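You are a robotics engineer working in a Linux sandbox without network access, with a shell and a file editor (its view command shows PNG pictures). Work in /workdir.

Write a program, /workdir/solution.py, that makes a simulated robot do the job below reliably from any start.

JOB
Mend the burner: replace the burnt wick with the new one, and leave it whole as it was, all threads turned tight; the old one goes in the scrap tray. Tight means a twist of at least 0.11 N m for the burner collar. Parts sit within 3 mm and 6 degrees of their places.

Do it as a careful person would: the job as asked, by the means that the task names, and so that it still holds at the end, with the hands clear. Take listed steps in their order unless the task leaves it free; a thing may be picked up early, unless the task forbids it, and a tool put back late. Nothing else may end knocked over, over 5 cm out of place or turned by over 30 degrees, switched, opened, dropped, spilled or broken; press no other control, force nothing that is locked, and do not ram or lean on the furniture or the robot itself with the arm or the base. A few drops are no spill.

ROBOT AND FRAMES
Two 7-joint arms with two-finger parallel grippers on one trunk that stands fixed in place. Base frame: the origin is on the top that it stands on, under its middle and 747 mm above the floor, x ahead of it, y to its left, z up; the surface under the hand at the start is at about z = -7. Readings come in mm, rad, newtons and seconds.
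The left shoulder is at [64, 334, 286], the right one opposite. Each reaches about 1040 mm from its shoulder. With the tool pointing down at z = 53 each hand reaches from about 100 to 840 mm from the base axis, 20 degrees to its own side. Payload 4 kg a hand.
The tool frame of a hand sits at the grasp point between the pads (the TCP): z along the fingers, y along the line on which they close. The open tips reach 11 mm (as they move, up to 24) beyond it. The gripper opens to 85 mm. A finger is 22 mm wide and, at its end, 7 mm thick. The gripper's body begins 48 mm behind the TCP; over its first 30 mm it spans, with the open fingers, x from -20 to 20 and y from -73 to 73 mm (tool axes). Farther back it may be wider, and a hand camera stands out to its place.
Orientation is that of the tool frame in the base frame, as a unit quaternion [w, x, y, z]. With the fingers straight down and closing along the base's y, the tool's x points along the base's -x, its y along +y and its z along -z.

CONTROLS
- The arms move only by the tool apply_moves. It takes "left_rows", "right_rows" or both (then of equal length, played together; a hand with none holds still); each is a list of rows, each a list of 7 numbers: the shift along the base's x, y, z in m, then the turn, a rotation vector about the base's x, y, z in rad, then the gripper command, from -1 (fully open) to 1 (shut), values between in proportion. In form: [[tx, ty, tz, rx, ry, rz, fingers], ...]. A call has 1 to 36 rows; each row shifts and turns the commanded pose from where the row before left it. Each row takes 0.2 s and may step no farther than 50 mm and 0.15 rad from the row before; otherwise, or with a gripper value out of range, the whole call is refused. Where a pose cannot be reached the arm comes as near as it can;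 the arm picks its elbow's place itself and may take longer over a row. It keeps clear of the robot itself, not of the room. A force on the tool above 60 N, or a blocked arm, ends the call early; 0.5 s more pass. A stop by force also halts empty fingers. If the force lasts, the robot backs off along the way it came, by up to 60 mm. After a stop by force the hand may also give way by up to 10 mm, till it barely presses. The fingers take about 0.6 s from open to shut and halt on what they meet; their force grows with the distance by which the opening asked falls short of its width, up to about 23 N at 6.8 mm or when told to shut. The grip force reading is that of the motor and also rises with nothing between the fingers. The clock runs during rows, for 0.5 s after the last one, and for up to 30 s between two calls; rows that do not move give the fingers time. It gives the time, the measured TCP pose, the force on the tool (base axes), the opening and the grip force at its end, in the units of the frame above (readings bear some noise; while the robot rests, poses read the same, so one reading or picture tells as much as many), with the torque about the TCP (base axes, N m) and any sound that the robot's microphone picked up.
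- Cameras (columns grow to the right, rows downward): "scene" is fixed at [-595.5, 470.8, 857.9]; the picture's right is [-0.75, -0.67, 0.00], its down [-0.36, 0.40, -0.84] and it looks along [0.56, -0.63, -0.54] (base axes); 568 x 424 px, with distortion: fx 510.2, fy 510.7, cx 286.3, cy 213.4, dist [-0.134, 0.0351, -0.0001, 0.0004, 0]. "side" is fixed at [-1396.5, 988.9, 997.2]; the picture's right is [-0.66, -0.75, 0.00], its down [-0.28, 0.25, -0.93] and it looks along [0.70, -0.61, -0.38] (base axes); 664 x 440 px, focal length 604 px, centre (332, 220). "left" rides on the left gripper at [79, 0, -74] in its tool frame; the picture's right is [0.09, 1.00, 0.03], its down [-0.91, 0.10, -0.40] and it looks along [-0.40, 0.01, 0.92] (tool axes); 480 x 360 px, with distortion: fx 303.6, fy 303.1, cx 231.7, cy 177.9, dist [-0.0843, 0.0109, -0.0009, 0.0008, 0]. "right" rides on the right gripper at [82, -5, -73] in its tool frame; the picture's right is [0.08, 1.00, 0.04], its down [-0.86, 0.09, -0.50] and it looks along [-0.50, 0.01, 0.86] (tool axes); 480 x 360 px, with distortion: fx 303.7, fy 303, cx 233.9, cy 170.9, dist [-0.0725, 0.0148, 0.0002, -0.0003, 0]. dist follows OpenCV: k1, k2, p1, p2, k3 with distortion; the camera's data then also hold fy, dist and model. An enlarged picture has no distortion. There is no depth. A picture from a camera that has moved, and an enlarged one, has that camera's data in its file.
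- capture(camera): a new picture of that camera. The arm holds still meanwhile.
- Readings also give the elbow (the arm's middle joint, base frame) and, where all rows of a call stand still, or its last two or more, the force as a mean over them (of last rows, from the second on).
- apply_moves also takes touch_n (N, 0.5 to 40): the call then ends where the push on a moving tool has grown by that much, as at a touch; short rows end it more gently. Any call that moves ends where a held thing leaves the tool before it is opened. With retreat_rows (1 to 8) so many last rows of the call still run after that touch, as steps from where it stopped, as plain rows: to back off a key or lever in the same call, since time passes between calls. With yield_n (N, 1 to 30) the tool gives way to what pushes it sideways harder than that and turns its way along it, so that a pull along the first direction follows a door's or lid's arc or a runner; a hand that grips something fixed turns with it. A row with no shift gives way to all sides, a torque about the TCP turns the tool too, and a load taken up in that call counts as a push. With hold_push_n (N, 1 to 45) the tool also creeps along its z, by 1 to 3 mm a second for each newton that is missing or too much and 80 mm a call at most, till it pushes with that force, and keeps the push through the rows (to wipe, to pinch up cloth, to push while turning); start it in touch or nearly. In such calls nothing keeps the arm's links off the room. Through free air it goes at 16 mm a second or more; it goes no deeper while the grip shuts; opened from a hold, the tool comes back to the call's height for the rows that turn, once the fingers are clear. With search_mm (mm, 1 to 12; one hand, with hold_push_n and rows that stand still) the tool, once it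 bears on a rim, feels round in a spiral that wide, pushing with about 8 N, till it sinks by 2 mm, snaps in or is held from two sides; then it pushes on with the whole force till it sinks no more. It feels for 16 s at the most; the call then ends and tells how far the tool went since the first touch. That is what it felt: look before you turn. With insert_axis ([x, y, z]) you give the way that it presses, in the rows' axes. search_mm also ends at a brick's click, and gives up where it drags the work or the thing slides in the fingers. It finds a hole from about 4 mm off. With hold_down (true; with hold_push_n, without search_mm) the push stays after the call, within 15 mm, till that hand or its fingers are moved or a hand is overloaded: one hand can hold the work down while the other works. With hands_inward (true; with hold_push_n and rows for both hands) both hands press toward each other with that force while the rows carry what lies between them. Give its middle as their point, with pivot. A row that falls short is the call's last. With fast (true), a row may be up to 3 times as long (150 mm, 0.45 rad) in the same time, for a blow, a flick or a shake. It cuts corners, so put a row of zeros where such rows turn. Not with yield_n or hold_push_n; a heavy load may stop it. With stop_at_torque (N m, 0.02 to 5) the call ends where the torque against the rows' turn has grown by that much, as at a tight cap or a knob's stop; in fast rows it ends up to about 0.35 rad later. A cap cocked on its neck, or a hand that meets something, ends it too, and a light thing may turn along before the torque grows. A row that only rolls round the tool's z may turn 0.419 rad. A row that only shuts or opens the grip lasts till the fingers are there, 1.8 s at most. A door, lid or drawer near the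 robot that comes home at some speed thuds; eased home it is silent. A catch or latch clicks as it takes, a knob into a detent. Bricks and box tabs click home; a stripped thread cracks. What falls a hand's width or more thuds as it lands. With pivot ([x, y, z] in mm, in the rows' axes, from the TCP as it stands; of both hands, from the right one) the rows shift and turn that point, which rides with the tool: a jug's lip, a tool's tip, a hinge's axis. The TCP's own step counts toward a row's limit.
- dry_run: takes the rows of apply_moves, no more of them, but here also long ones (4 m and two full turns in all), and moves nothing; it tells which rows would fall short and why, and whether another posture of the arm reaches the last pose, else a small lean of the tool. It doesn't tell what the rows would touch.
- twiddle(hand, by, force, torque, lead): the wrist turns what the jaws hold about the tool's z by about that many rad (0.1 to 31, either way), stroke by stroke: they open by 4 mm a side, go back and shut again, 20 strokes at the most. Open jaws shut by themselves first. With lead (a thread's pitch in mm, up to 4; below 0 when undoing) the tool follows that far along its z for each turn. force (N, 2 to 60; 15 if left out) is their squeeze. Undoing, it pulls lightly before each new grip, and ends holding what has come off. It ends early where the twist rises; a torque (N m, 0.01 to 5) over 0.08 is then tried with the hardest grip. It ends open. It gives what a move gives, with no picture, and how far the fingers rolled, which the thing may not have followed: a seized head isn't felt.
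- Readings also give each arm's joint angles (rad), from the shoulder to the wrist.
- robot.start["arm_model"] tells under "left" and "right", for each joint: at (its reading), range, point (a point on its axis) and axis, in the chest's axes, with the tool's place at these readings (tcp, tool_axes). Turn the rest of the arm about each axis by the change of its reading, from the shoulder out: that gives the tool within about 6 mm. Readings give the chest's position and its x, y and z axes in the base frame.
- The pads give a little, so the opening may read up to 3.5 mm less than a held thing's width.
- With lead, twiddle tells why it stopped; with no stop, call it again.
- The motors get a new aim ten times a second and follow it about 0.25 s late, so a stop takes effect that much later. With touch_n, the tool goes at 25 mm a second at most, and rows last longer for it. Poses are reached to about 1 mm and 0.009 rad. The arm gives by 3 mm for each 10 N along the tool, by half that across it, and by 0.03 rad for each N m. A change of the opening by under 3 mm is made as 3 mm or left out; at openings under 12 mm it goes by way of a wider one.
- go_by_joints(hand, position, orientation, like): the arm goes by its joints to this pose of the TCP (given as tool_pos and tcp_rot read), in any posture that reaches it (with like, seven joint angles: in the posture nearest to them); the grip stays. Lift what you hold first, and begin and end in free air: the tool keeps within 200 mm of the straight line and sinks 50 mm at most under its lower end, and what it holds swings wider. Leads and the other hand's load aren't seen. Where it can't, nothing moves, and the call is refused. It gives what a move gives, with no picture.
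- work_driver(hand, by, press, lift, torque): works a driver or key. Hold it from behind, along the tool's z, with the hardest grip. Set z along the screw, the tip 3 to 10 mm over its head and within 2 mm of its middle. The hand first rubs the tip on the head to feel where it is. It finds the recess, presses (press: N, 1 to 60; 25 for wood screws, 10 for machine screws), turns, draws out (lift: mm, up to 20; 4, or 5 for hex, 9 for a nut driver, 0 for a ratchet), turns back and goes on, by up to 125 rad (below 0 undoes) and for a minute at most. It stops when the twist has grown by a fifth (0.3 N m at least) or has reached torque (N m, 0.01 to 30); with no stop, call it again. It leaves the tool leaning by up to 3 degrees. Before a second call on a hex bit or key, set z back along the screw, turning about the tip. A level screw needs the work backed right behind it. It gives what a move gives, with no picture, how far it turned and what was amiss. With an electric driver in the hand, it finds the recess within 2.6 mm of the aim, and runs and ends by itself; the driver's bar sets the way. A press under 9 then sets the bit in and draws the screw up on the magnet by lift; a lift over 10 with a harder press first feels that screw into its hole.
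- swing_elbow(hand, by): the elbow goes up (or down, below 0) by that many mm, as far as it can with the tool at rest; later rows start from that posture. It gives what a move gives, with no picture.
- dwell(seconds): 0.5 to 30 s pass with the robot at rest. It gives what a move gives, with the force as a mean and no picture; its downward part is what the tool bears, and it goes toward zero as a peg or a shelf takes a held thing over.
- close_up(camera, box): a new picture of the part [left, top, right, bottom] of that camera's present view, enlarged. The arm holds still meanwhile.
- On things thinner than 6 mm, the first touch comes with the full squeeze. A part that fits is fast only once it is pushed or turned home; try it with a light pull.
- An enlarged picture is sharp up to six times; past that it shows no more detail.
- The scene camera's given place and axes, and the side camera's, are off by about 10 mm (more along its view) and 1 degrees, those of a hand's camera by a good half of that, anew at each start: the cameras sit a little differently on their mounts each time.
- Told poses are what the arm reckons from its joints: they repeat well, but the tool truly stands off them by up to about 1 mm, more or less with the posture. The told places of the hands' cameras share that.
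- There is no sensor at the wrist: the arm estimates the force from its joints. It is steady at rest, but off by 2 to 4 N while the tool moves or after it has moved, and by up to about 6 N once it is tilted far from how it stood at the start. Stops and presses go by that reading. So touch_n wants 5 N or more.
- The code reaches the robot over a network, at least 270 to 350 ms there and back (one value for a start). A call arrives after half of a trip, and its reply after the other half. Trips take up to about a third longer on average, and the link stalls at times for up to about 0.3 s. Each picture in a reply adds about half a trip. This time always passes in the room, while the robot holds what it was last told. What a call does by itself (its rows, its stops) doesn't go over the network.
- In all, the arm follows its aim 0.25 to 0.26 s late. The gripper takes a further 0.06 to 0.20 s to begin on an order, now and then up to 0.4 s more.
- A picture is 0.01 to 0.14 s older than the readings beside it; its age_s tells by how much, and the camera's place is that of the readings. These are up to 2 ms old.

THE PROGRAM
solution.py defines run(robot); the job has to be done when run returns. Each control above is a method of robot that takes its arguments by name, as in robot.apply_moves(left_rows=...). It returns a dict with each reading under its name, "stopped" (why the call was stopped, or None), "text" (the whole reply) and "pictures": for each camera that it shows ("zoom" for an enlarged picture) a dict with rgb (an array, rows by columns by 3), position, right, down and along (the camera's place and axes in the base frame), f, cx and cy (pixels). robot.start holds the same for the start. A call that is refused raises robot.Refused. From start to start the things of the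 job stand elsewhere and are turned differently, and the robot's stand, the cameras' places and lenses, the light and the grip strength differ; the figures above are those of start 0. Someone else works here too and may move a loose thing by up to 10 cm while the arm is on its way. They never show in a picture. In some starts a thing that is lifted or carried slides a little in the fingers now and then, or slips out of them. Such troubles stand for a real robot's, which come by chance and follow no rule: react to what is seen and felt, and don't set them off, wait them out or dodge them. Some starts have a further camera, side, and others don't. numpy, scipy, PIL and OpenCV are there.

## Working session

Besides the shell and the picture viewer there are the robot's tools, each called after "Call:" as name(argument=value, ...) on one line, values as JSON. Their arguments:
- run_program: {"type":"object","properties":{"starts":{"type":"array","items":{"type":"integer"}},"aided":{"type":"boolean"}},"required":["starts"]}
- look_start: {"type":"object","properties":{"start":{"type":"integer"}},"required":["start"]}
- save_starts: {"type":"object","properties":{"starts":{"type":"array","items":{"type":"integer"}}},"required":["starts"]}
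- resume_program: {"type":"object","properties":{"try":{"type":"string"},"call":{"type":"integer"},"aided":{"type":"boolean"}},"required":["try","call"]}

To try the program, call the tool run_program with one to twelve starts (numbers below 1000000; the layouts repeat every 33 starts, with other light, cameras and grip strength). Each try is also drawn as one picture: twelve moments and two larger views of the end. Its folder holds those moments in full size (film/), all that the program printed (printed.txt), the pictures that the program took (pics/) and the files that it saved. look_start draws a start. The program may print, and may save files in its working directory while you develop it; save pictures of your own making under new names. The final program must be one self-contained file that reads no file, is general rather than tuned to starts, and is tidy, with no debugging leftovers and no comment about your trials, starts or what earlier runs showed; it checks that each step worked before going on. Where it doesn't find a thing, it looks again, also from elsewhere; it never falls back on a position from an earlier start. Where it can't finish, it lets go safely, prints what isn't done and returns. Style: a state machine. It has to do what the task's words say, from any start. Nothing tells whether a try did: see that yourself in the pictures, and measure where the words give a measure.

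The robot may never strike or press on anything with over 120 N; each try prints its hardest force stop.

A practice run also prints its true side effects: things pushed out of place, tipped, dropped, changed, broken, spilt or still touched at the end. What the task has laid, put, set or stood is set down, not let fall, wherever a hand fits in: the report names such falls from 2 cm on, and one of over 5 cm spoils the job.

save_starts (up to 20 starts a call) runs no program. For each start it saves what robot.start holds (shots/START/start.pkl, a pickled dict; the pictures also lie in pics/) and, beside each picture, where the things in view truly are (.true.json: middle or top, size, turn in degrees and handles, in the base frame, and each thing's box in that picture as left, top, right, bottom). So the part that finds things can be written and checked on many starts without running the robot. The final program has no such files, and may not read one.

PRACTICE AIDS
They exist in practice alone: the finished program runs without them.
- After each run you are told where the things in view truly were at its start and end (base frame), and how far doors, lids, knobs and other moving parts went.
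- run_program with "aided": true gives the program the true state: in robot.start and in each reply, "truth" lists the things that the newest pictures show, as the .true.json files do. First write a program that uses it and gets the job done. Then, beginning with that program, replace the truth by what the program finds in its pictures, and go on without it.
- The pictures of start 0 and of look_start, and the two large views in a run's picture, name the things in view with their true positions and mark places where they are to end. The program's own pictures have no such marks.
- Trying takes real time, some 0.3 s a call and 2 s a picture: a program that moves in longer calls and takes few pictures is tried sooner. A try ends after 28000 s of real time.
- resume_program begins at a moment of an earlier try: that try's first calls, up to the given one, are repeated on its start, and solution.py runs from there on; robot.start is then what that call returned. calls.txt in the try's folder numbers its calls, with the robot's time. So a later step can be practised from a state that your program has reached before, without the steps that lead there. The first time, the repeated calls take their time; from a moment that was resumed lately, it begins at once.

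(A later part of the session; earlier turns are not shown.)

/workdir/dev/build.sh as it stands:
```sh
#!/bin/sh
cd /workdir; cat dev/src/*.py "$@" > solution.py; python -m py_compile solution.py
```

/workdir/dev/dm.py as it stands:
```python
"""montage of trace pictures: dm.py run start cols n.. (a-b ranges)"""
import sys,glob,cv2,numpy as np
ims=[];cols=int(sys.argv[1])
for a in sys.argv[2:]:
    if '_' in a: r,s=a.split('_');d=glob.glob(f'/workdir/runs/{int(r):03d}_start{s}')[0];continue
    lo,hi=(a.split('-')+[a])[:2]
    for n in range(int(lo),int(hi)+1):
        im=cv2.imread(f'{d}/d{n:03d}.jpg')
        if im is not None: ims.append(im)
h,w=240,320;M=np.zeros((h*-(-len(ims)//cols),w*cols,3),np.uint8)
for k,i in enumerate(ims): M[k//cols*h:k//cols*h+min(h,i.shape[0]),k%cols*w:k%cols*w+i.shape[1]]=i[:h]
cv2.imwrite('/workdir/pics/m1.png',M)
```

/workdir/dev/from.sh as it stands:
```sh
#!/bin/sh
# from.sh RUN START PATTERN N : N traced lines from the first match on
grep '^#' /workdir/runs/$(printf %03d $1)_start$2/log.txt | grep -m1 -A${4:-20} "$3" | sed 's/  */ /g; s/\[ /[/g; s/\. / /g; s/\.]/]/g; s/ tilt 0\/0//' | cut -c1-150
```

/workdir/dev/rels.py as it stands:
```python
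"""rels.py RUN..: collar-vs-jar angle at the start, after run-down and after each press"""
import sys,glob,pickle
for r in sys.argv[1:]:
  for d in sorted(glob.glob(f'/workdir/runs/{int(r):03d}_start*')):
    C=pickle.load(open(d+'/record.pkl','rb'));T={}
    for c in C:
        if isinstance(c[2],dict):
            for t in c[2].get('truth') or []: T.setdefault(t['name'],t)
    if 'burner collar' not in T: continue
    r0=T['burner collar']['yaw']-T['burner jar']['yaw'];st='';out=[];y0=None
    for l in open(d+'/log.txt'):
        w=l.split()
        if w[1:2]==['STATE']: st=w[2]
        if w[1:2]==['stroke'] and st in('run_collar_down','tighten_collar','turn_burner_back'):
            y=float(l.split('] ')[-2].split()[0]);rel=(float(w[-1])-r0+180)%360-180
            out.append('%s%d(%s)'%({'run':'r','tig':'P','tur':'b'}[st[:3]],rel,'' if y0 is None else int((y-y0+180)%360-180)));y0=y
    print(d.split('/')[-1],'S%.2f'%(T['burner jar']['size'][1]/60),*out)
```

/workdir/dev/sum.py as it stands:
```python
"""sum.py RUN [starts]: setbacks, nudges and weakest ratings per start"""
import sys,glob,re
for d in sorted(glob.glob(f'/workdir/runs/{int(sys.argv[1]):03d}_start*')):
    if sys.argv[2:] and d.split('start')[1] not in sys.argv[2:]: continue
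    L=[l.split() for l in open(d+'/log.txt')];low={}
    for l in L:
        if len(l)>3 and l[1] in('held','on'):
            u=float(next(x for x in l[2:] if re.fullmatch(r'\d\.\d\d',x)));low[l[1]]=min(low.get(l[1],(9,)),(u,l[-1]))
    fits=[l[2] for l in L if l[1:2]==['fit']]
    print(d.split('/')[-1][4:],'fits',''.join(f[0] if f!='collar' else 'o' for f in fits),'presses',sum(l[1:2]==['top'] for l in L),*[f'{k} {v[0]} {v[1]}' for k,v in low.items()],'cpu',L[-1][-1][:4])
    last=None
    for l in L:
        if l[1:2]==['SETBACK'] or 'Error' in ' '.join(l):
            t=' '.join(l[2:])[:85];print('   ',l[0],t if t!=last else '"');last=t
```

```bash
cd /workdir && cp -r dev/src bak/src037b && dev/build.sh dev/rec.py dev/trace.py && cat dev/rec.py dev/trace.py dev/res.py dev/mkres.py dev/drop.py; python -m pyflakes solution.py 2>/dev/null | head
```

```text
# ================= dev recorder (not part of the final program)
import pickle, builtins, traceback, time as _time
np.set_printoptions(precision=2, suppress=True, linewidth=220)
def log(*a):
    with open('log.txt', 'a') as f: builtins.print(*a, file=f)
class Recorder:
    def __init__(s, robot):
        s._r = robot; s.Refused = robot.Refused; s.start = robot.start; s.calls = [('start', {}, s.strip(robot.start))]; s.T = {}
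        s.note(robot.start)
    def strip(s, r):
        r = dict(r)
        if r.get('pictures'): r['pictures'] = {k: {a: b for a, b in v.items() if a != 'rgb'} for k, v in r['pictures'].items()}
        return r
    def note(s, r):
        for t in r.get('truth') or []: s.T[t['name']] = t
    def __getattr__(s, name):
        f = getattr(s._r, name)
        def call(**k):
            try: r = f(**k)
            except s.Refused as e:
                s.calls.append((name, k, str(e))); log('  REFUSED', name, str(e)[:200]); raise
            s.calls.append((name, k, s.strip(r))); s.note(r)
            return r
        return call
    def save(s):
        pickle.dump(s.calls, open('record.pkl', 'wb'))
_inner_run = run
def run(robot):
    global REC
    REC = Recorder(robot)
    try: _inner_run(REC)
    except Exception:
        log(traceback.format_exc()); print('CRASH', traceback.format_exc()[-300:])
    finally:
        REC.save(); log('cpu', _time.process_time())


# ================= dev tracing (not part of the final program)
TN={'jar':'burner jar','old wick':'burnt wick','new wick':'new wick','collar':'burner collar','guard':'wind guard','cap':'snuffer cap'}
NPIC=[0];REL=[0.0]
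def t_err(s):
    t=REC.T.get(TN[s.parts[0]])
    if not t: return ''
    return 'err %s tilt %s/%.0f'%(np.round(s.made_of(s.parts[0]).middle-t['centre'],1),t.get('tilt'),np.degrees(np.arccos(min(s.axis[2],1))))
def t_draw(v,s,text):
    im=(255*(v.rgb/255)**.7).astype('uint8');k=320/im.shape[1];im=cv2.resize(im,None,fx=k,fy=k,interpolation=cv2.INTER_AREA)
    P=s.place(s.outline(v,5*norm(s.middle-v.pos)/v.f/k)[0]) if isinstance(s,Solid) else s
    for p in (v.project(P[v.sees(P)])+.5)*k-.5:
        x,y=np.round(p).astype(int)
        if 0<=x<im.shape[1] and 0<=y<im.shape[0]: im[y,x]=(0,255,0)
    NPIC[0]+=1;text='%d %s'%(NPIC[0],text)
    cv2.putText(im,text,(3,12),0,.42,(0,0,0),3);cv2.putText(im,text,(3,12),0,.42,(255,255,0),1)
    cv2.imwrite('d%03d.jpg'%NPIC[0],im[...,::-1]);return 'd%d'%NPIC[0]
FITS=[]
def t_keep(kind,v,s,u,g=None):
    p=lambda s:(s.parts,s.origin,s.scale,s.frame)
    FITS.append(dict(kind=kind,call=len(REC.calls)-1,pic=NPIC[0],pos=v.pos,axes=v.axes,solid=p(s),guess=g and p(g),u=u,truth=REC.T.get(TN[s.parts[0]])));pickle.dump(FITS,open('fits.pkl','wb'))
def trace(kind,*a):
    n='#%d'%(len(REC.calls)-1)
    if kind=='examine':
        v,s,u=a;log(n,' see',s.parts[0],len(s.parts),np.round(s.middle),'%.2f'%u,t_err(s),t_draw(v,s,'%s %.2f'%(s.parts[0],u)));t_keep(kind,v,s,u)
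    elif kind in('held','on'):
        v,s,u,d,t,g=a;log(n,'',kind,s.parts[0],'%.2f'%u,np.round(d,1),'%.1f'%np.degrees(t),t_err(s),t_draw(v,s,kind+' %.2f'%u));t_keep(kind,v,s,u,g)
    elif kind=='calibrate':
        log(n,' cal',a[0]*[1,1,1,1e3,1e3,1e3],'S %.3f'%a[1].scale,'rms %.2f'%a[2],t_err(a[1]))
    elif kind=='spots':
        v,sp=a;log(n,' spots',np.round([c for p,c in sp],1),t_draw(v,np.array([p+(20-k*1.5)*heading(z) for k,(p,c) in enumerate(sp) for z in np.arange(60)/9.5]).reshape(-1,3),'spots'))
    elif kind=='stroke':
        m=a[0];j,c=REC.T.get('burner jar'),REC.T.get('burner collar')
        log(n,' stroke',np.round(m.pos,1),'F',m.force,'Tz',m.torque[2],'gap',m.gap,*(('| jar',j['centre'],j['yaw'],'col',c['foot_top_z'],c['tilt'],'rel',(c['yaw']-j['yaw']+180)%360-180) if j and c else ()))
    elif kind=='label':
        j=REC.T.get('burner jar');log(n,' label %.2f'%a[0].max(),a[0].argmax(),'err',j and (a[0].argmax()-j['yaw']-90)%360-180)
    elif kind=='state':
        log(n,'STATE',a[1],a[0].arm.name,'t',a[0].arm.reply['time'],'cpu %.0f'%_time.process_time())
        t_save(a[0],a[1])
    else: log(n,'',kind,*[np.round(x,1) if isinstance(x,(float,np.ndarray)) else x for x in a])
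def t_save(job,state):
    p=lambda s:s and (s.parts,s.origin,s.scale,s.frame)
    r=job.room
    d=dict(state=state,things={k:p(s) for k,s in job.things.items()},held=p(job.held),tray=job.tray and tuple(job.tray),top=vars(job.top),indoors=vars(r.indoors),table=r.table,points=r.points,unseen=r.unseen.astype('f2'),
        arms=[(m.name,m.mount,m.calibrated,m.aim,m.aim_tool,m.opening,m.load) for m in job.arms],
        plain={k:v for k,v in vars(job).items() if isinstance(v,(int,float,np.ndarray,str,bool,type(None))) and k not in('held','tray')},armrefs={k:v.name for k,v in vars(job).items() if isinstance(v,Arm)})
    pickle.dump(d,open('s%03d.pkl'%(len(REC.calls)-1),'wb'))


import zlib,base64
def _inner_run(robot):
    for p in start['pictures'].values(): p['rgb']=np.zeros((360,480,3),'uint8')
    robot.start=start;job=Job(robot);r=job.room;A={a.name:a for a in job.arms}
    job.arms=[A[a[0]] for a in S['arms']]
    for m,a in zip(job.arms,S['arms']):
        _,m.mount,m.calibrated,m.aim,m.aim_tool,m.opening,m.load=a;m.read(last)
    vars(job).update(S['plain']);vars(job).update({k:A[v] for k,v in S['armrefs'].items()})
    vars(job.top).update(S['top']);vars(r.indoors).update(S['indoors']);r.table=S['table'];r.set_points(S['points']);r.unseen=S['unseen'].astype(float)
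    for t in S['things'].values(): job.note(Solid(*t))
    job.held=S['held'] and Solid(*S['held']);job.tray=S['tray'] and Tray(*S['tray'])
    job.make_room=getattr(job,S['state']);job.run()
"""mkres.py RUN START CALL [state] -> dev/res.py (build with it after trace.py; then resume_program try=RUN_startN call=CALL)"""
import sys,pickle,zlib,base64
d=f'/workdir/runs/{int(sys.argv[1]):03d}_start{sys.argv[2]}';n=int(sys.argv[3])
C=pickle.load(open(d+'/record.pkl','rb'));S=pickle.load(open(f'{d}/s{n:03d}.pkl','rb'))
if len(sys.argv)>4: S['state']=sys.argv[4]
last={}
for c in C[:n+1]:
    if isinstance(c[2],dict): last.update(c[2])
blob=base64.b64encode(zlib.compress(pickle.dumps((C[0][2],last,S))))
open('/workdir/dev/res.py','w').write('''

import zlib,base64
def _inner_run(robot):
    start,last,S=pickle.loads(zlib.decompress(base64.b64decode(%r)))
    for p in start['pictures'].values(): p['rgb']=np.zeros((360,480,3),'uint8')
    robot.start=start;job=Job(robot);r=job.room;A={a.name:a for a in job.arms}
    job.arms=[A[a[0]] for a in S['arms']]
    for m,a in zip(job.arms,S['arms']):
        _,m.mount,m.calibrated,m.aim,m.aim_tool,m.opening,m.load=a;m.read(last)
    vars(job).update(S['plain']);vars(job).update({k:A[v] for k,v in S['armrefs'].items()})
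    vars(job.top).update(S['top']);vars(r.indoors).update(S['indoors']);r.table=S['table'];r.set_points(S['points']);r.unseen=S['unseen'].astype(float)
    for t in S['things'].values(): job.note(Solid(*t))
    job.held=S['held'] and Solid(*S['held']);job.tray=S['tray'] and Tray(*S['tray'])
    job.make_room=getattr(job,S['state']);job.run()
'''%blob)
print(S['state'],C[n][0],'refused before:',sum(isinstance(c[2],str) for c in C[:n+1]),'t',last['time'])


# ================= dev only: let go of the load now and then, to practise the recovery
class Dropper:
    def __init__(s, rec):
        s.rec=rec;s.Refused=rec.Refused;s.start=rec.start;s.job=None;s.left=3;s.last=None
        s.rng=np.random.default_rng(int(abs(sum(rec.start['right_tool_pos'])*10)))
    def __getattr__(s, name):
        f=getattr(s.rec,name)
        def call(**k):
            j=s.job
            if not(j and j.held and s.left and j.handled!='jar' and j.handled!=s.last and name=='go_by_joints' and s.rng.random()<0.3): return f(**k)
            m=j.arm;s.left-=1;s.last=j.handled
            v=(np.array(k['position'])-m.pos)*[1,1,0];near=apart(j.in_hand().middle,j.burner.origin)<15
            if near: m.shift(unit(v)*s.rng.uniform(4,45))
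            else:
                m.read(f(**k));m.aim,m.aim_tool=m.pos,m.tool
                if apart(j.in_hand().middle,j.burner.origin)<15: m.shift(-unit(v)*s.rng.uniform(4,45))
            trace('DROP',j.handled,j.in_hand().middle-j.burner.origin)
            o=m.opening;m.grip(j.width+12);m.opening=o
            r=dict(s.rec.apply_moves(**{m.name+'_rows':[[0]*6+[float(1-2*o/85)]]}));r['stopped']='dev drop';return r
        return call
def _inner_run(robot):
    d=Dropper(robot);d.job=Job(d);d.job.run()
```

Call:
run_program(starts=[64,48,44,52,70,73,84,92,75,78,68,71], aided=true)

```text
start 64: the program ran to its end; ended at 1692 s after 813 calls; force stops 0; side effects: none; picture: runs/038_start64/film.png
truly, at the start (base frame, mm): burner jar middle [197.0, -335.0, 32.0], turned -87.0 degrees; new wick middle [220.0, -436.0, 6.0], turned 42.0 degrees; wind guard middle [197.0, -335.0, 73.0], turned -87.0 degrees; snuffer cap middle [197.0, -335.0, 96.0], turned -87.0 degrees; burnt wick middle [197.0, -335.0, 53.0], turned -87.0 degrees; scrap tray top [287.0, -143.0, 1.0], turned -76.0 degrees; leaflet middle [571.0, -285.0, 127.0], turned -70.0 degrees; rubber pad middle [408.0, 49.0, 11.0], turned -58.0 degrees; wooden block middle [408.0, 49.0, 2.0], turned -58.0 degrees; mould carton middle [568.0, 147.0, 33.0], turned -136.0 degrees; wick stand middle [339.0, -595.0, 18.0], turned -138.0 degrees; scrap tray middle [287.0, -143.0, 10.0], turned -76.0 degrees; thumb nut middle [333.0, 206.0, 19.0], turned -109.0 degrees
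truly, at the end (base frame, mm): burner jar middle [198.0, -335.0, 32.0], turned -86.0 degrees; new wick middle [198.0, -334.0, 53.0], turned 130.0 degrees; wind guard middle [198.0, -334.0, 73.0], turned -103.0 degrees; snuffer cap middle [197.0, -334.0, 96.0], turned -103.0 degrees; burner collar middle [198.0, -335.0, 66.0], turned 103.0 degrees; burnt wick middle [290.0, -159.0, 10.0], turned 15.0 degrees; scrap tray top [287.0, -143.0, 1.0], turned -76.0 degrees
The burner is mended and the burnt wick lies in the scrap tray.

start 48: the program ran to its end; ended at 1260 s after 556 calls; force stops 0; side effects: none; picture: runs/038_start48/film.png
truly, at the start (base frame, mm): burner jar middle [91.0, -219.0, 25.0], turned -124.0 degrees; new wick middle [157.0, -275.0, 1.0], turned 60.0 degrees; wind guard middle [91.0, -219.0, 63.0], turned -124.0 degrees; snuffer cap middle [91.0, -219.0, 84.0], turned -124.0 degrees; burner collar middle [91.0, -219.0, 56.0], turned -124.0 degrees; burnt wick middle [91.0, -219.0, 44.0], turned -124.0 degrees; scrap tray top [229.0, -83.0, -4.0], turned -112.0 degrees; leaflet middle [432.0, -215.0, 129.0], turned -88.0 degrees; rubber pad middle [409.0, 90.0, 7.0], turned -93.0 degrees; thumb nut middle [422.0, 176.0, 16.0], turned -104.0 degrees; mould carton middle [644.0, 125.0, 29.0], turned -109.0 degrees; scrap tray middle [229.0, -83.0, 5.0], turned -112.0 degrees; thumb nut middle [434.0, 223.0, 16.0], turned -104.0 degrees
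truly, at the end (base frame, mm): burner jar middle [91.0, -220.0, 25.0], turned -122.0 degrees; new wick middle [91.0, -220.0, 44.0], turned -34.0 degrees; wind guard middle [91.0, -221.0, 63.0], turned -108.0 degrees; snuffer cap middle [91.0, -220.0, 84.0], turned -109.0 degrees; burner collar middle [91.0, -220.0, 56.0], turned -84.0 degrees; burnt wick middle [222.0, -97.0, 5.0], turned 136.0 degrees; scrap tray top [229.0, -83.0, -4.0], turned -112.0 degrees
The burner is mended and the burnt wick lies in the scrap tray.

start 44: the program ran to its end; ended at 1460 s after 670 calls; force stops 0; side effects: none; picture: runs/038_start44/film.png
truly, at the start (base frame, mm): burner jar middle [214.0, -378.0, 29.0], turned 5.0 degrees; new wick middle [345.0, -276.0, 5.0], turned -125.0 degrees; wind guard middle [214.0, -378.0, 65.0], turned 5.0 degrees; snuffer cap middle [214.0, -378.0, 85.0], turned 5.0 degrees; burnt wick middle [214.0, -378.0, 47.0], turned 5.0 degrees; scrap tray top [262.0, -136.0, 1.0], turned -67.0 degrees; leaflet middle [513.0, -178.0, 125.0], turned -79.0 degrees; wick stand middle [251.0, -572.0, 16.0], turned -129.0 degrees; rubber pad middle [325.0, 105.0, 12.0], turned -78.0 degrees; wooden block middle [325.0, 105.0, 3.0], turned -78.0 degrees; scrap tray middle [262.0, -136.0, 9.0], turned -67.0 degrees; mould carton middle [544.0, 201.0, 30.0], turned -83.0 degrees; thumb nut middle [357.0, 190.0, 20.0], turned -50.0 degrees
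truly, at the end (base frame, mm): burner jar middle [214.0, -379.0, 29.0], turned 4.0 degrees; new wick middle [214.0, -380.0, 47.0], turned 95.0 degrees; wind guard middle [214.0, -380.0, 65.0], turned 5.0 degrees; snuffer cap middle [214.0, -380.0, 85.0], turned 5.0 degrees; burner collar middle [214.0, -379.0, 58.0], turned 132.0 degrees; burnt wick middle [270.0, -137.0, 9.0], turned 102.0 degrees; scrap tray top [262.0, -136.0, 1.0], turned -67.0 degrees
The burner is mended and the burnt wick lies in the scrap tray.

start 52: the program ran to its end; ended at 1411 s after 630 calls; force stops 0; side effects: none; picture: runs/038_start52/film.png
truly, at the start (base frame, mm): burner jar middle [259.0, -170.0, 25.0], turned -100.0 degrees; new wick middle [94.0, -237.0, -1.0], turned -60.0 degrees; wind guard middle [259.0, -170.0, 64.0], turned -100.0 degrees; snuffer cap middle [259.0, -170.0, 86.0], turned -100.0 degrees; scrap tray top [217.0, 0.0, -6.0], turned -178.0 degrees; leaflet middle [520.0, -71.0, 113.0], turned -78.0 degrees; scrap tray middle [217.0, 0.0, 3.0], turned -178.0 degrees
truly, at the end (base frame, mm): burner jar middle [260.0, -170.0, 25.0], turned -98.0 degrees; new wick middle [260.0, -170.0, 44.0], turned -34.0 degrees; wind guard middle [260.0, -170.0, 64.0], turned -117.0 degrees; snuffer cap middle [260.0, -171.0, 86.0], turned -116.0 degrees; burner collar middle [260.0, -170.0, 57.0], turned -99.0 degrees; burnt wick middle [201.0, -2.0, 3.0], turned 86.0 degrees; scrap tray top [216.0, 0.0, -6.0], turned -178.0 degrees
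The burner is mended and the burnt wick lies in the scrap tray.

start 70: the program ran to its end; ended at 1066 s after 499 calls; force stops 0; side effects: none; picture: runs/038_start70/film.png
truly, at the start (base frame, mm): burner jar middle [199.0, -562.0, 28.0], turned -77.0 degrees; new wick middle [311.0, -647.0, 3.0], turned 168.0 degrees; wind guard middle [199.0, -562.0, 66.0], turned -77.0 degrees; snuffer cap middle [199.0, -562.0, 87.0], turned -77.0 degrees; burner collar middle [199.0, -562.0, 59.0], turned -77.0 degrees; burnt wick middle [199.0, -562.0, 47.0], turned -77.0 degrees; scrap tray top [315.0, -404.0, -2.0], turned -83.0 degrees; mould carton middle [631.0, -125.0, 30.0], turned -105.0 degrees; rubber pad middle [383.0, -174.0, 10.0], turned -78.0 degrees; wooden block middle [383.0, -174.0, 1.0], turned -78.0 degrees; thumb nut middle [318.0, -36.0, 19.0], turned -100.0 degrees; thumb nut middle [309.0, -86.0, 19.0], turned -100.0 degrees; guide pin middle [326.0, 6.0, 20.0], turned -100.0 degrees; guide pin middle [334.0, 48.0, 20.0], turned -100.0 degrees; pin block middle [321.0, -20.0, 3.0], turned -100.0 degrees; leaflet middle [534.0, 236.0, 129.0], turned -78.0 degrees
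truly, at the end (base frame, mm): burner jar middle [198.0, -563.0, 28.0], turned -77.0 degrees; new wick middle [198.0, -563.0, 47.0], turned 172.0 degrees; wind guard middle [198.0, -564.0, 66.0], turned -87.0 degrees; snuffer cap middle [198.0, -563.0, 87.0], turned -62.0 degrees; burner collar middle [198.0, -563.0, 59.0], turned -174.0 degrees; burnt wick middle [312.0, -388.0, 7.0], turned 4.0 degrees; scrap tray top [315.0, -404.0, -2.0], turned -83.0 degrees
The burner is mended and the burnt wick lies in the scrap tray.

start 73: the program ran to its end; ended at 1053 s after 505 calls; force stops 0; side effects: none; picture: runs/038_start73/film.png
truly, at the start (base frame, mm): burner jar middle [181.0, -129.0, 30.0], turned -91.0 degrees; new wick middle [176.0, 0.0, 4.0], turned 30.0 degrees; wind guard middle [181.0, -129.0, 70.0], turned -91.0 degrees; snuffer cap middle [181.0, -129.0, 92.0], turned -91.0 degrees; burner collar middle [181.0, -129.0, 63.0], turned -91.0 degrees; burnt wick middle [181.0, -129.0, 50.0], turned -91.0 degrees; scrap tray top [203.0, 139.0, -1.0], turned -81.0 degrees; leaflet middle [387.0, 93.0, 122.0], turned -82.0 degrees; wick stand middle [247.0, -252.0, 15.0], turned -75.0 degrees
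truly, at the end (base frame, mm): burner jar middle [181.0, -129.0, 30.0], turned -91.0 degrees; new wick middle [181.0, -129.0, 50.0], turned -47.0 degrees; wind guard middle [181.0, -129.0, 70.0], turned -106.0 degrees; snuffer cap middle [181.0, -130.0, 92.0], turned -106.0 degrees; burner collar middle [181.0, -129.0, 63.0], turned 165.0 degrees; burnt wick middle [199.0, 151.0, 8.0], turned 13.0 degrees; scrap tray top [203.0, 139.0, -1.0], turned -81.0 degrees
The burner is mended and the burnt wick lies in the scrap tray.

start 84: the program ran to its end; ended at 1139 s after 530 calls; force stops 0; side effects: none; picture: runs/038_start84/film.png
truly, at the start (base frame, mm): burner jar middle [202.0, -236.0, 30.0], turned -87.0 degrees; new wick middle [11.0, -178.0, 5.0], turned -158.0 degrees; wind guard middle [202.0, -236.0, 68.0], turned -87.0 degrees; snuffer cap middle [202.0, -236.0, 89.0], turned -87.0 degrees; scrap tray top [185.0, -119.0, 1.0], turned 90.0 degrees; leaflet middle [456.0, -114.0, 129.0], turned -98.0 degrees; wick stand middle [185.0, -455.0, 16.0], turned -44.0 degrees; rubber pad middle [379.0, 207.0, 12.0], turned -95.0 degrees
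truly, at the end (base frame, mm): burner jar middle [203.0, -235.0, 30.0], turned -88.0 degrees; new wick middle [202.0, -236.0, 49.0], turned -13.0 degrees; wind guard middle [203.0, -236.0, 68.0], turned -102.0 degrees; snuffer cap middle [203.0, -235.0, 89.0], turned -87.0 degrees; burner collar middle [203.0, -235.0, 61.0], turned -2.0 degrees; burnt wick middle [181.0, -135.0, 9.0], turned -2.0 degrees; scrap tray top [185.0, -119.0, 1.0], turned 90.0 degrees
The burner is mended and the burnt wick lies in the scrap tray.

start 92: the program ran to its end; ended at 979 s after 445 calls; force stops 0; side effects: none; picture: runs/038_start92/film.png
truly, at the start (base frame, mm): burner jar middle [316.0, -89.0, 24.0], turned -129.0 degrees; new wick middle [250.0, -200.0, -1.0], turned -96.0 degrees; wind guard middle [316.0, -89.0, 63.0], turned -129.0 degrees; snuffer cap middle [316.0, -89.0, 85.0], turned -129.0 degrees; burner collar middle [316.0, -89.0, 56.0], turned -129.0 degrees; scrap tray top [122.0, -109.0, -6.0], turned -169.0 degrees; leaflet middle [458.0, 6.0, 120.0], turned -84.0 degrees; wick stand middle [218.0, -293.0, 10.0], turned -42.0 degrees
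truly, at the end (base frame, mm): burner jar middle [316.0, -90.0, 24.0], turned -129.0 degrees; new wick middle [316.0, -89.0, 44.0], turned -13.0 degrees; wind guard middle [316.0, -90.0, 63.0], turned -115.0 degrees; snuffer cap middle [316.0, -90.0, 85.0], turned -129.0 degrees; burner collar middle [316.0, -90.0, 56.0], turned -132.0 degrees; burnt wick middle [107.0, -114.0, 3.0], turned 15.0 degrees; scrap tray top [122.0, -109.0, -6.0], turned -169.0 degrees
The burner is mended and the burnt wick lies in the scrap tray.

start 75: the program ran to its end; ended at 1169 s after 528 calls; force stops 0; side effects: none; picture: runs/038_start75/film.png
truly, at the start (base frame, mm): burner jar middle [259.0, -298.0, 29.0], turned -63.0 degrees; new wick middle [145.0, -392.0, 5.0], turned 122.0 degrees; wind guard middle [259.0, -298.0, 67.0], turned -63.0 degrees; snuffer cap middle [259.0, -298.0, 88.0], turned -63.0 degrees; burnt wick middle [259.0, -298.0, 48.0], turned -63.0 degrees; scrap tray top [266.0, -14.0, 0.0], turned -96.0 degrees; leaflet middle [501.0, -148.0, 133.0], turned -96.0 degrees; wick stand middle [286.0, -485.0, 16.0], turned -55.0 degrees; scrap tray middle [266.0, -14.0, 9.0], turned -96.0 degrees; rubber pad middle [369.0, 178.0, 11.0], turned -86.0 degrees
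truly, at the end (base frame, mm): burner jar middle [259.0, -299.0, 29.0], turned -64.0 degrees; new wick middle [259.0, -299.0, 48.0], turned 15.0 degrees; wind guard middle [259.0, -299.0, 67.0], turned -78.0 degrees; snuffer cap middle [259.0, -299.0, 88.0], turned -78.0 degrees; burner collar middle [259.0, -299.0, 60.0], turned -161.0 degrees; burnt wick middle [266.0, 0.0, 9.0], turned -13.0 degrees; scrap tray top [266.0, -14.0, 0.0], turned -96.0 degrees
The burner is mended and the burnt wick lies in the scrap tray.

start 78: the program ran to its end; ended at 1430 s after 684 calls; force stops 0; side effects: none; picture: runs/038_start78/film.png
truly, at the start (base frame, mm): burner jar middle [141.0, 41.0, 29.0], turned -129.0 degrees; new wick middle [38.0, -216.0, 3.0], turned -173.0 degrees; wind guard middle [141.0, 41.0, 68.0], turned -129.0 degrees; snuffer cap middle [141.0, 41.0, 90.0], turned -129.0 degrees; burnt wick middle [141.0, 41.0, 48.0], turned -129.0 degrees; scrap tray top [170.0, -104.0, -2.0], turned 4.0 degrees; leaflet middle [371.0, 77.0, 122.0], turned -87.0 degrees; wick stand middle [218.0, -253.0, 15.0], turned 105.0 degrees; rubber pad middle [342.0, 392.0, 9.0], turned -87.0 degrees; wooden block middle [342.0, 392.0, 0.0], turned -87.0 degrees
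truly, at the end (base frame, mm): burner jar middle [141.0, 41.0, 29.0], turned -129.0 degrees; new wick middle [141.0, 40.0, 48.0], turned -150.0 degrees; wind guard middle [141.0, 41.0, 68.0], turned -144.0 degrees; snuffer cap middle [141.0, 40.0, 90.0], turned -129.0 degrees; burner collar middle [141.0, 41.0, 61.0], turned -176.0 degrees; burnt wick middle [163.0, -113.0, 7.0], turned 135.0 degrees; scrap tray top [170.0, -104.0, -2.0], turned 4.0 degrees
The burner is mended and the burnt wick lies in the scrap tray.

start 68: the program ran to its end; ended at 1095 s after 510 calls; force stops 0; side effects: none; picture: runs/038_start68/film.png
truly, at the start (base frame, mm): burner jar middle [563.0, -587.0, 27.0], turned -58.0 degrees; new wick middle [455.0, -500.0, 2.0], turned -172.0 degrees; wind guard middle [563.0, -587.0, 66.0], turned -58.0 degrees; snuffer cap middle [563.0, -587.0, 87.0], turned -58.0 degrees; burner collar middle [563.0, -587.0, 59.0], turned -58.0 degrees; burnt wick middle [563.0, -587.0, 47.0], turned -58.0 degrees; scrap tray top [411.0, -346.0, -2.0], turned -46.0 degrees; scrap tray middle [411.0, -346.0, 7.0], turned -46.0 degrees; mould carton middle [518.0, 96.0, 28.0], turned -56.0 degrees; wick stand middle [617.0, -710.0, 14.0], turned -106.0 degrees; thumb nut middle [357.0, -23.0, 19.0], turned -34.0 degrees; rubber pad middle [416.0, -105.0, 10.0], turned -28.0 degrees; thumb nut middle [315.0, 5.0, 19.0], turned -34.0 degrees; wooden block middle [416.0, -105.0, 0.0], turned -28.0 degrees; guide pin middle [280.0, 29.0, 19.0], turned -34.0 degrees; pin block middle [302.0, 14.0, 2.0], turned -34.0 degrees
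truly, at the end (base frame, mm): burner jar middle [563.0, -588.0, 27.0], turned -58.0 degrees; new wick middle [563.0, -588.0, 47.0], turned 49.0 degrees; wind guard middle [563.0, -589.0, 66.0], turned -58.0 degrees; snuffer cap middle [563.0, -589.0, 87.0], turned -43.0 degrees; burner collar middle [563.0, -588.0, 59.0], turned -48.0 degrees; burnt wick middle [401.0, -336.0, 7.0], turned 41.0 degrees; scrap tray top [411.0, -346.0, -2.0], turned -46.0 degrees
The burner is mended and the burnt wick lies in the scrap tray.

start 71: the program ran to its end; ended at 1135 s after 521 calls; force stops 0; side effects: none; picture: runs/038_start71/film.png
truly, at the start (base frame, mm): burner jar middle [547.0, -640.0, 34.0], turned -38.0 degrees; new wick middle [457.0, -585.0, 7.0], turned 93.0 degrees; wind guard middle [547.0, -640.0, 75.0], turned -38.0 degrees; snuffer cap middle [547.0, -640.0, 98.0], turned -38.0 degrees; burner collar middle [547.0, -640.0, 67.0], turned -38.0 degrees; burnt wick middle [547.0, -640.0, 55.0], turned -38.0 degrees; scrap tray top [444.0, -368.0, 3.0], turned -44.0 degrees; rubber pad middle [395.0, -136.0, 14.0], turned -48.0 degrees; thumb nut middle [316.0, -41.0, 22.0], turned -19.0 degrees; mould carton middle [621.0, 42.0, 43.0], turned -49.0 degrees; wooden block middle [395.0, -136.0, 4.0], turned -48.0 degrees; scrap tray middle [444.0, -368.0, 12.0], turned -44.0 degrees; thumb nut middle [271.0, -25.0, 22.0], turned -19.0 degrees; leaflet middle [723.0, -525.0, 125.0], turned -45.0 degrees; pin block middle [257.0, -20.0, 6.0], turned -19.0 degrees; wick stand middle [668.0, -721.0, 19.0], turned -70.0 degrees
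truly, at the end (base frame, mm): burner jar middle [547.0, -640.0, 34.0], turned -38.0 degrees; new wick middle [547.0, -640.0, 55.0], turned 44.0 degrees; wind guard middle [548.0, -640.0, 75.0], turned -53.0 degrees; snuffer cap middle [547.0, -640.0, 98.0], turned -24.0 degrees; burner collar middle [547.0, -640.0, 67.0], turned -163.0 degrees; burnt wick middle [442.0, -354.0, 12.0], turned 10.0 degrees; scrap tray top [444.0, -368.0, 3.0], turned -44.0 degrees
The burner is mended and the burnt wick lies in the scrap tray.
```

```bash
cd /workdir && python dev/sum.py 38 && python dev/rels.py 38 | cut -c1-200 | tail -14
```

```text
start44 fits nogc presses 2 held 0.73 d54 on 0.71 d124 cpu 145.
start48 fits nogc presses 1 held 0.48 d56 on 0.73 d60 cpu 140.
start52 fits nogc presses 3 held 0.48 d24 on 0.78 d76 cpu 205.
    #300 put_new_wick_in stopped (left hand): the held thing left the tool; the commanded pose
start64 fits noggc presses 1 held 0.57 d43 on 0.74 d87 cpu 173.
    #640 put_guard_on stopped in row 14 (left hand): the held thing left the tool; the command
start68 fits nogc presses 1 held 0.59 d59 on 0.77 d63 cpu 135.
start70 fits nnnogc presses 1 held 0.54 d57 on 0.68 d98 cpu 146.
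start71 fits nogc presses 1 held 0.55 d64 on 0.78 d68 cpu 152.
start73 fits nogc presses 1 held 0.59 d44 on 0.68 d47 cpu 115.
    #377 put_guard_on the guard is not where it was
start75 fits nogc presses 1 held 0.46 d60 on 0.72 d64 cpu 171.
start78 fits nogc presses 1 held 0.65 d48 on 0.74 d75 cpu 216.
    #269 scrap_old_wick the tray is not under the old wick
    #341 "
    #385 scrap_old_wick stopped in row 8 (right hand): the held thing left the tool; the comma
    #456 put_new_wick_in there is no better place for the new wick
start84 fits nogc presses 1 held 0.53 d24 on 0.57 d57 cpu 130.
start92 fits nogc presses 1 held 0.56 d50 on 0.76 d54 cpu 141.
038_start44 S0.90 r69() r-132(-2) r25(-2) r-180(-2) r146(-176) P146(-132) P137(-15) P138(-133) P128(-31) b128(-115)
038_start48 S0.93 r83() r-113(-2) r48(-11) r48(151) r47(151) P38(-37) b38(106)
038_start52 S0.98 r25() r129(-2) r12(-138) r11(105) P1(-5) P1(-12) P0(-9) b-1(45)
038_start64 S1.02 r144() r16(-1) r-112(-1) r123(-1) r-3(-2) r-131(0) r-155(-107) r-155(-121) P-155(-132) P-170(-25) b-170(74) b-171(75)
038_start68 S0.95 r30() r139(-6) r28(-143) r28(101) P11(-40) b10(68)
038_start70 S0.95 r46() r164(-13) r-78(-17) r-78(111) P-98(-25) b-97(-61)
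038_start71 S1.02 r38() r143(-1) r-105(-8) r-106(109) P-126(-44) b-126(-69)
038_start73 S1.00 r-32() r74(-2) r-87(-93) r-88(107) P-104(-34) b-104(5)
038_start75 S0.93 r36() r142(-2) r-81(-33) r-81(107) P-82(-131) P-97(-27) b-97(73)
038_start78 S0.97 r-4() r100(-1) r-29(-126) r-29(120) P-47(-25) b-47(18)
038_start84 S0.93 r64() r-140(-2) r14(-2) r169(-2) r106(-125) P85(-37) b86(156)
038_start92 S0.97 r31() r134(-2) r15(-125) r14(115) P-3(-38) b-3(37)
```

```bash
cd /workdir && dev/from.sh 38 78 "STATE scrap_old" 90 | cut -c1-170; echo; dev/from.sh 38 73 "STATE put_guard" 14 | cut -c1-170
```

```text
#243 STATE scrap_old_wick right t 512.2 cpu 74
#249 see jar 2 [141 40 42] 0.47 err [0.6 0.5 -0.5] d40
#253 grip old wick -0.1
#255 lifted? 0.63 0.28
#257 held old wick 0.83 [-1.2 0.1 1 ] 0.0 err [-0.8 1.1 -0 ] d41
#261 held old wick 0.75 [0.3 0.3 0.3] 0.6 err [-0.4 -0.4 -1.7] tilt 82/83 d42
#263 red 97.7 44
#265 down ('old wick',) [0.2 -0.2 -1.7] [0.7 -3.6 0.8]
#269 see old wick 1 [160 -113 7] 0.59 err [0.2 0.4 0 ] tilt 82/82 d43
#269 red 0.0 71
#269 SETBACK scrap_old_wick the tray is not under the old wick
#280 see jar 1 [140 41 29] 0.61 err [0.2 0.7 -0.5] d44
#288 see old wick 1 [160 -113 7] 0.61 err [0.3 0.4 0 ] tilt 82/82 d45
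#320 arms [(np.float64(1.7), 'right'), (np.float64(2.2), 'left')]
#320 STATE scrap_old_wick right t 636.0 cpu 97
#324 see old wick 1 [160 -113 7] 0.62 err [-0.3 0.3 0 ] tilt 82/82 d46
#327 felt [0 -0 -1.7] [0.4 -2.7 1.8]
#329 grip old wick -0.5
#331 held old wick 0.66 [-0.3 -0.2 1.4] 0.7 err [-0.8 -0.6 -0.9] tilt 82/83 d47
#333 held old wick 0.65 [-0.8 0 -0.4] 0.2 err [-0 -0.4 -0.9] tilt 82/83 d48
#335 red 97.7 44
#337 down ('old wick',) [0.3 0.5 -2.1] [1 -2.9 1.5]
#341 see old wick 1 [160 -113 7] 0.62 err [-0.2 0.6 0 ] tilt 82/82 d49
#341 red 0.0 72
#341 SETBACK scrap_old_wick the tray is not under the old wick
#352 see jar 1 [140 40 29] 0.59 err [-0 -0.3 -0.5] d50
#361 see old wick 1 [160 -114 7] 0.63 err [0.3 -0.3 0 ] tilt 82/82 d51
#375 arms [(np.float64(1.5), 'right'), (np.float64(2.1), 'left')]
#375 STATE scrap_old_wick right t 734.6 cpu 117
#379 see old wick 1 [160 -113 7] 0.66 err [0.1 0.6 0 ] tilt 82/82 d52
#382 felt [-0.8 -0.4 -1.7] [-0.4 -3.6 2 ]
#384 grip old wick -0.5
#385 SETBACK scrap_old_wick stopped in row 8 (right hand): the held thing left the tool; the commanded pose is now the
#397 see jar 1 [140 39 29] 0.60 err [0.2 -0.6 -0.5] d53
#405 see old wick 1 [162 -114 7] 0.64 err [-0.6 -0.6 0 ] tilt 82/82 d54
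#419 arms [(np.float64(1.7), 'right'), (np.float64(2.2), 'left')]
#419 STATE scrap_old_wick right t 810.8 cpu 136
#419 STATE put_new_wick_in right t 810.8 cpu 136
#426 see jar 1 [138 45 29] 0.51 err [-2.4 4.7 -0.5] d55
#428 see jar 1 [138 35 29] 0.54 err [-2.4 -4.6 -0.5] d56
#430 see jar 1 [146 40 29] 0.53 err [5.8 0.2 -0.5] d57
#432 see jar 1 [146 40 29] 0.48 err [6.3 -0.1 -0.5] d58
#435 see jar 1 [137 35 29] 0.52 err [-2.7 -4.8 -0.5] d59
#437 see jar 1 [137 46 29] 0.50 err [-2.6 5.6 -0.5] d60
#439 see jar 1 [134 40 29] 0.54 err [-5.7 0.1 -0.5] d61
#441 see jar 1 [135 40 29] 0.51 err [-5 0.1 -0.5] d62
#443 see jar 1 [143 35 29] 0.55 err [2.9 -4.8 -0.5] d63
#446 see jar 1 [147 39 29] 0.53 err [6.7 -1 -0.5] d64
#446 cal [-5.68 3.49 1.76 0.57 6.79 -1.79] S 0.977 rms 0.22 err [0.3 0.1 -0.5]
#455 see new wick 1 [109 -69 20] 0.16 err [71.5 146.6 16.9] tilt 82/120 d65
#456 see new wick 1 [38 -216 4] 0.50 err [-0.1 0.1 0.5] tilt 82/82 d66
#456 SETBACK put_new_wick_in there is no better place for the new wick
#464 see jar 1 [140 40 29] 0.59 err [0.4 0.1 -0.5] d67
#472 see new wick 1 [108 -63 23] 0.15 err [70.1 152.9 19.7] tilt 82/117 d68
#473 see new wick 1 [38 -216 4] 0.49 err [-0 0.2 0.5] tilt 82/82 d69
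#480 arms [(np.float64(2.1), 'left'), (np.float64(1.5), 'right')]
#480 STATE put_new_wick_in left t 968.3 cpu 179
#489 see new wick 1 [38 -216 4] 0.60 err [0.3 -0.3 0.5] tilt 82/82 d70
#492 felt [0.1 -0.4 -1.7] [0.8 -2.2 1.2]
#494 grip new wick -0.5
#496 held new wick 0.70 [-0.5 0 1.3] 0.5 err [0.2 -0 -0.7] tilt 82/83 d71
#501 held new wick 0.70 [-0.3 0.1 2.5] -3.0 err [-1.2 1.4 -0.2] tilt 4/3 d72
#503 see jar 1 [140 41 29] 0.77 err [0.2 0.8 -0.5] d73
#506 fit new wick [0 0 0] [0.3 -0 0.5] [-0.3 -1.3 -0.5]
#510 see jar 2 [141 40 42] 0.44 err [0.2 0.7 -0.5] d74
#511 on new wick 0.74 [-0.7 0.5 0.2] 1.2 err [-1.5 1.1 0.1] tilt 0/1 d75
#511 STATE put_collar_on right t 1051.6 cpu 183
#516 see collar 1 [232 36 2] 0.90 err [-0.1 0.2 -0.5] d76
#520 grip collar -0.0
#522 held collar 0.93 [-0.3 -0.4 0.6] 0.4 err [-0.3 0.4 -0.4] d77
#525 held collar 0.92 [-0.7 0.3 -0.2] -0.1 err [0.5 -0.3 -0 ] d78
#527 see jar 2 [141 39 42] 0.68 err [0.1 -0.1 -0.5] d79
#530 fit collar [0 0 0] [0.5 0.1 3.6] [0.7 -1.5 -0.7]
#534 see jar 3 [141 39 42] 0.49 err [-0.1 -0.5 -0.5] d80
#535 on collar 0.93 [0.3 0.5 3.2] 0.4 err [0.2 0 -0.4] d81
#535 STATE run_collar_down right t 1103.3 cpu 185
#537 see jar 3 [141 39 42] 0.48 err [-0.3 -0.5 -0.5] d82
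#542 stroke [141.2 39 79.4] F [0.9 -1.9 2.5] Tz 0.03 gap 31.6 | jar [141.0, 39.0, 29.0] -115.0 col [56.0, 70.0] 0 rel -4.0
#547 see jar 3 [141 39 42] 0.48 err [-0.1 0.2 -0.5] d83
#552 stroke [140.7 39.5 78.1] F [0.3 -2.5 0.3] Tz 0.04 gap 32.4 | jar [141.0, 40.0, 29.0] -116.0 col [54.0, 68.0] 0 rel 100.0
#557 see jar 3 [141 39 42] 0.53 err [-0.1 -0.6 -0.5] d84
#562 stroke [141.1 40.1 78 ] F [0.3 0.1 1.4] Tz -0.01 gap 31.6 | jar [142.0, 40.0, 29.0] 118.0 col [54.0, 68.0] 0 rel -29.0
#567 see jar 3 [141 40 42] 0.56 err [-0.2 -0.2 -0.5] d85
#572 stroke [140.7 39.9 76.4] F [0.5 -1.4 0.2] Tz 0.0 gap 31.2 | jar [141.0, 40.0, 29.0] -122.0 col [54.0, 68.0] 0 rel -29.0
#576 see jar 3 [140 40 42] 0.56 err [-0.8 -0.3 -0.5] d86
#577 on collar 0.92 [-0.1 0.1 0.1] 0.5 err [-0.9 -0.1 -0.6] d87
#577 STATE tighten_collar right t 1209.6 cpu 190
#579 see jar 3 [140 40 42] 0.57 err [-0.8 -0.3 -0.5] d88
#579 label 1.00 147 err -1.0
#582 see jar 3 [140 40 42] 0.55 err [-0.9 -0 -0.5] d89
#585 top 0.7 [0.2 -0.9 -0.2]

#374 STATE put_guard_on left t 828.3 cpu 82
#377 see guard 1 [1 -151 15] 0.06 err [-21.5 62.4 -0.6] d65
#377 SETBACK put_guard_on the guard is not where it was
#388 see jar 3 [181 -130 43] 0.52 err [0.3 0.4 -1.1] d66
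#396 see guard 1 [23 -213 15] 0.93 err [0.1 -0.4 -0.6] d67
#404 see guard 1 [23 -214 15] 0.91 err [-0.1 -0.8 -0.6] d68
#425 arms [(np.float64(1.0), 'left')]
#425 STATE put_guard_on left t 895.3 cpu 98
#429 see guard 1 [24 -214 15] 0.88 err [0.7 -0.9 -0.6] d69
#433 grip guard 0.6
#435 held guard 0.88 [0.2 0.3 0.2] 0.3 err [0.3 -1.1 -0.5] d70
#438 held guard 0.83 [0.1 -0.7 -0.5] -0.1 err [0.5 -0.6 -0.6] d71
#440 see jar 3 [181 -130 43] 0.58 err [0.4 0.4 -1.1] d72
#443 fit guard [0 0 0] [0 -0.6 0.4] [0.2 0.9 -0.6]
#447 see jar 4 [181 -129 43] 0.63 err [0.3 -0.5 -1.1] d73
```

```bash
cd /workdir && python dev/dm.py 3 38_78 42 43 49 && ls runs/038_start78/pics | sed -n '1,400p' | grep -E '^(26[0-9]|27[0-2])' ; cat dev/off.py | cut -c1-220 | head -60
```

```text
262_zoom.json
262_zoom.png
268_zoom.json
268_zoom.png
270_zoom.json
270_zoom.png
"""offline helpers: exec the sections, load recordings"""
import glob,pickle,sys,time,os,json
for _f in sorted(glob.glob('/workdir/dev/src/*.py')): exec(compile(open(_f).read(),_f,'exec'))
np.set_printoptions(precision=2,suppress=True,linewidth=220)
class FakeArm:
    def __init__(s,r,h):
        s.name=h;s.pos=np.array(r[h+'_tool_pos'],float);s.tool=Rotation.from_quat(np.roll(r[h+'_tcp_rot'],-1)).as_matrix();s.gap=r[h+'_finger_gap'];s.mount=np.zeros(6)
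def calls(d):
    C=pickle.load(open(d+'/record.pkl','rb'))
    files=sorted((f for f in glob.glob(d+'/pics/*.png') if not os.path.basename(f).startswith('000_')),key=lambda f:int(os.path.basename(f).split('_')[0]))
    i=0
    for n,(name,k,r) in enumerate(C):
        if isinstance(r,dict) and r.get('pictures'):
            for c,p in r['pictures'].items():
                if n==0: p['file']=f'{d}/pics/000_{c}.png'
                else: p['file']=files[i];i+=1;assert p['file'].endswith(c+'.png'),(p['file'],c)
    return C
def views(d):
    out=[];state={};T={}
    for n,(name,k,r) in enumerate(calls(d)):
        if not isinstance(r,dict): continue
        state.update(r)
        for t in r.get('truth') or []: T[t['name']]=t
        if n and r.get('pictures') and k['camera'] in('left','right'):
            p=dict(list(r['pictures'].values())[0]);p['rgb']=cv2.imread(p['file'])[...,::-1]
            v=View(p,FakeArm(state,k['camera']));v.hand=k['camera'];v.zoomed=name=='close_up';v.n=n;v.truth=dict(T);v.state=dict(state);v.file=p['file'];out.append(v)
    return out
def tile(ims,cols,out='/workdir/pics/m1.png'):
    h=max(i.shape[0] for i in ims);w=max(i.shape[1] for i in ims);rows=(len(ims)+cols-1)//cols
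    M=np.zeros((h*rows,w*cols,3),np.uint8)
    for k,i in enumerate(ims): M[k//cols*h:k//cols*h+i.shape[0],k%cols*w:k%cols*w+i.shape[1]]=i
    cv2.imwrite(out,M[...,::-1])
def label(im,t,y=12,c=(255,255,0)):
    cv2.putText(im,str(t),(3,y),0,.42,(0,0,0),3);cv2.putText(im,str(t),(3,y),0,.42,c,1);return im
def topmap(P,k=0.5):
    im=np.zeros((int(1100*k),int(1700*k),3),np.uint8);P=P[np.argsort(P[:,2])]
    u=((700-P[:,1])*k).astype(int);v=((850-P[:,0])*k).astype(int);ok=(u>=0)&(u<im.shape[1])&(v>=0)&(v<im.shape[0])
    col=cv2.applyColorMap((np.sqrt(np.clip(P[:,2]+10,0,330)/330)*255).astype('uint8')[:,None],cv2.COLORMAP_TURBO)[:,0,::-1]
    im[v[ok],u[ok]]=col[ok];return cv2.dilate(im,np.ones((2,2)))
def draw(v,solids,k=1,crop=None,gamma=.7,others=(),t=None,size=None):
    im=(255*(v.rgb/255)**gamma).astype('uint8');o=np.zeros(2)
    if crop:
        c=v.project(solids[0].middle);h=crop*v.f/norm(solids[0].middle-v.pos);k=size/2/h;o=c-h
        im=cv2.warpAffine(im,np.array([[k,0,-k*o[0]],[0,k,-k*o[1]]]),(size,size),flags=cv2.INTER_CUBIC)
    elif k!=1: im=cv2.warpAffine(im,np.array([[k,0,0],[0,k,0.]]),tuple((v.size*k).astype(int)),flags=cv2.INTER_CUBIC)
    for s,col in zip(solids,[(0,255,0),(0,255,255),(255,0,255),(255,255,0)]*9):
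        P=s.place(s.outline(v,5*norm(s.middle-v.pos)/v.f/k)[0])
        for p in (v.project(P[v.sees(P,others)])-o)*k:
            x,y=np.round(p).astype(int)
            if 0<=x<im.shape[1] and 0<=y<im.shape[0]: im[y,x]=col
    return label(im,t) if t else im
def true_jar(v,parts=('jar','collar','guard','cap')):
    T=v.truth;z0=T['burner jar']['foot_top_z'][0]
    S=np.mean([T['burner jar']['size'][2]/70,T['burner jar']['size'][1]/60,T['new wick']['size'][2]/85.7])
    return Solid(parts,np.r_[T['burner jar']['centre'][:2],z0],S)
def trace(*a): pass
def fits(d):
    """the traced fits of a run, each with its view (as corrected then) and solid"""
    V={v.n:v for v in views(d)};F=pickle.load(open(d+'/fits.pkl','rb'))
    for f in F:
```

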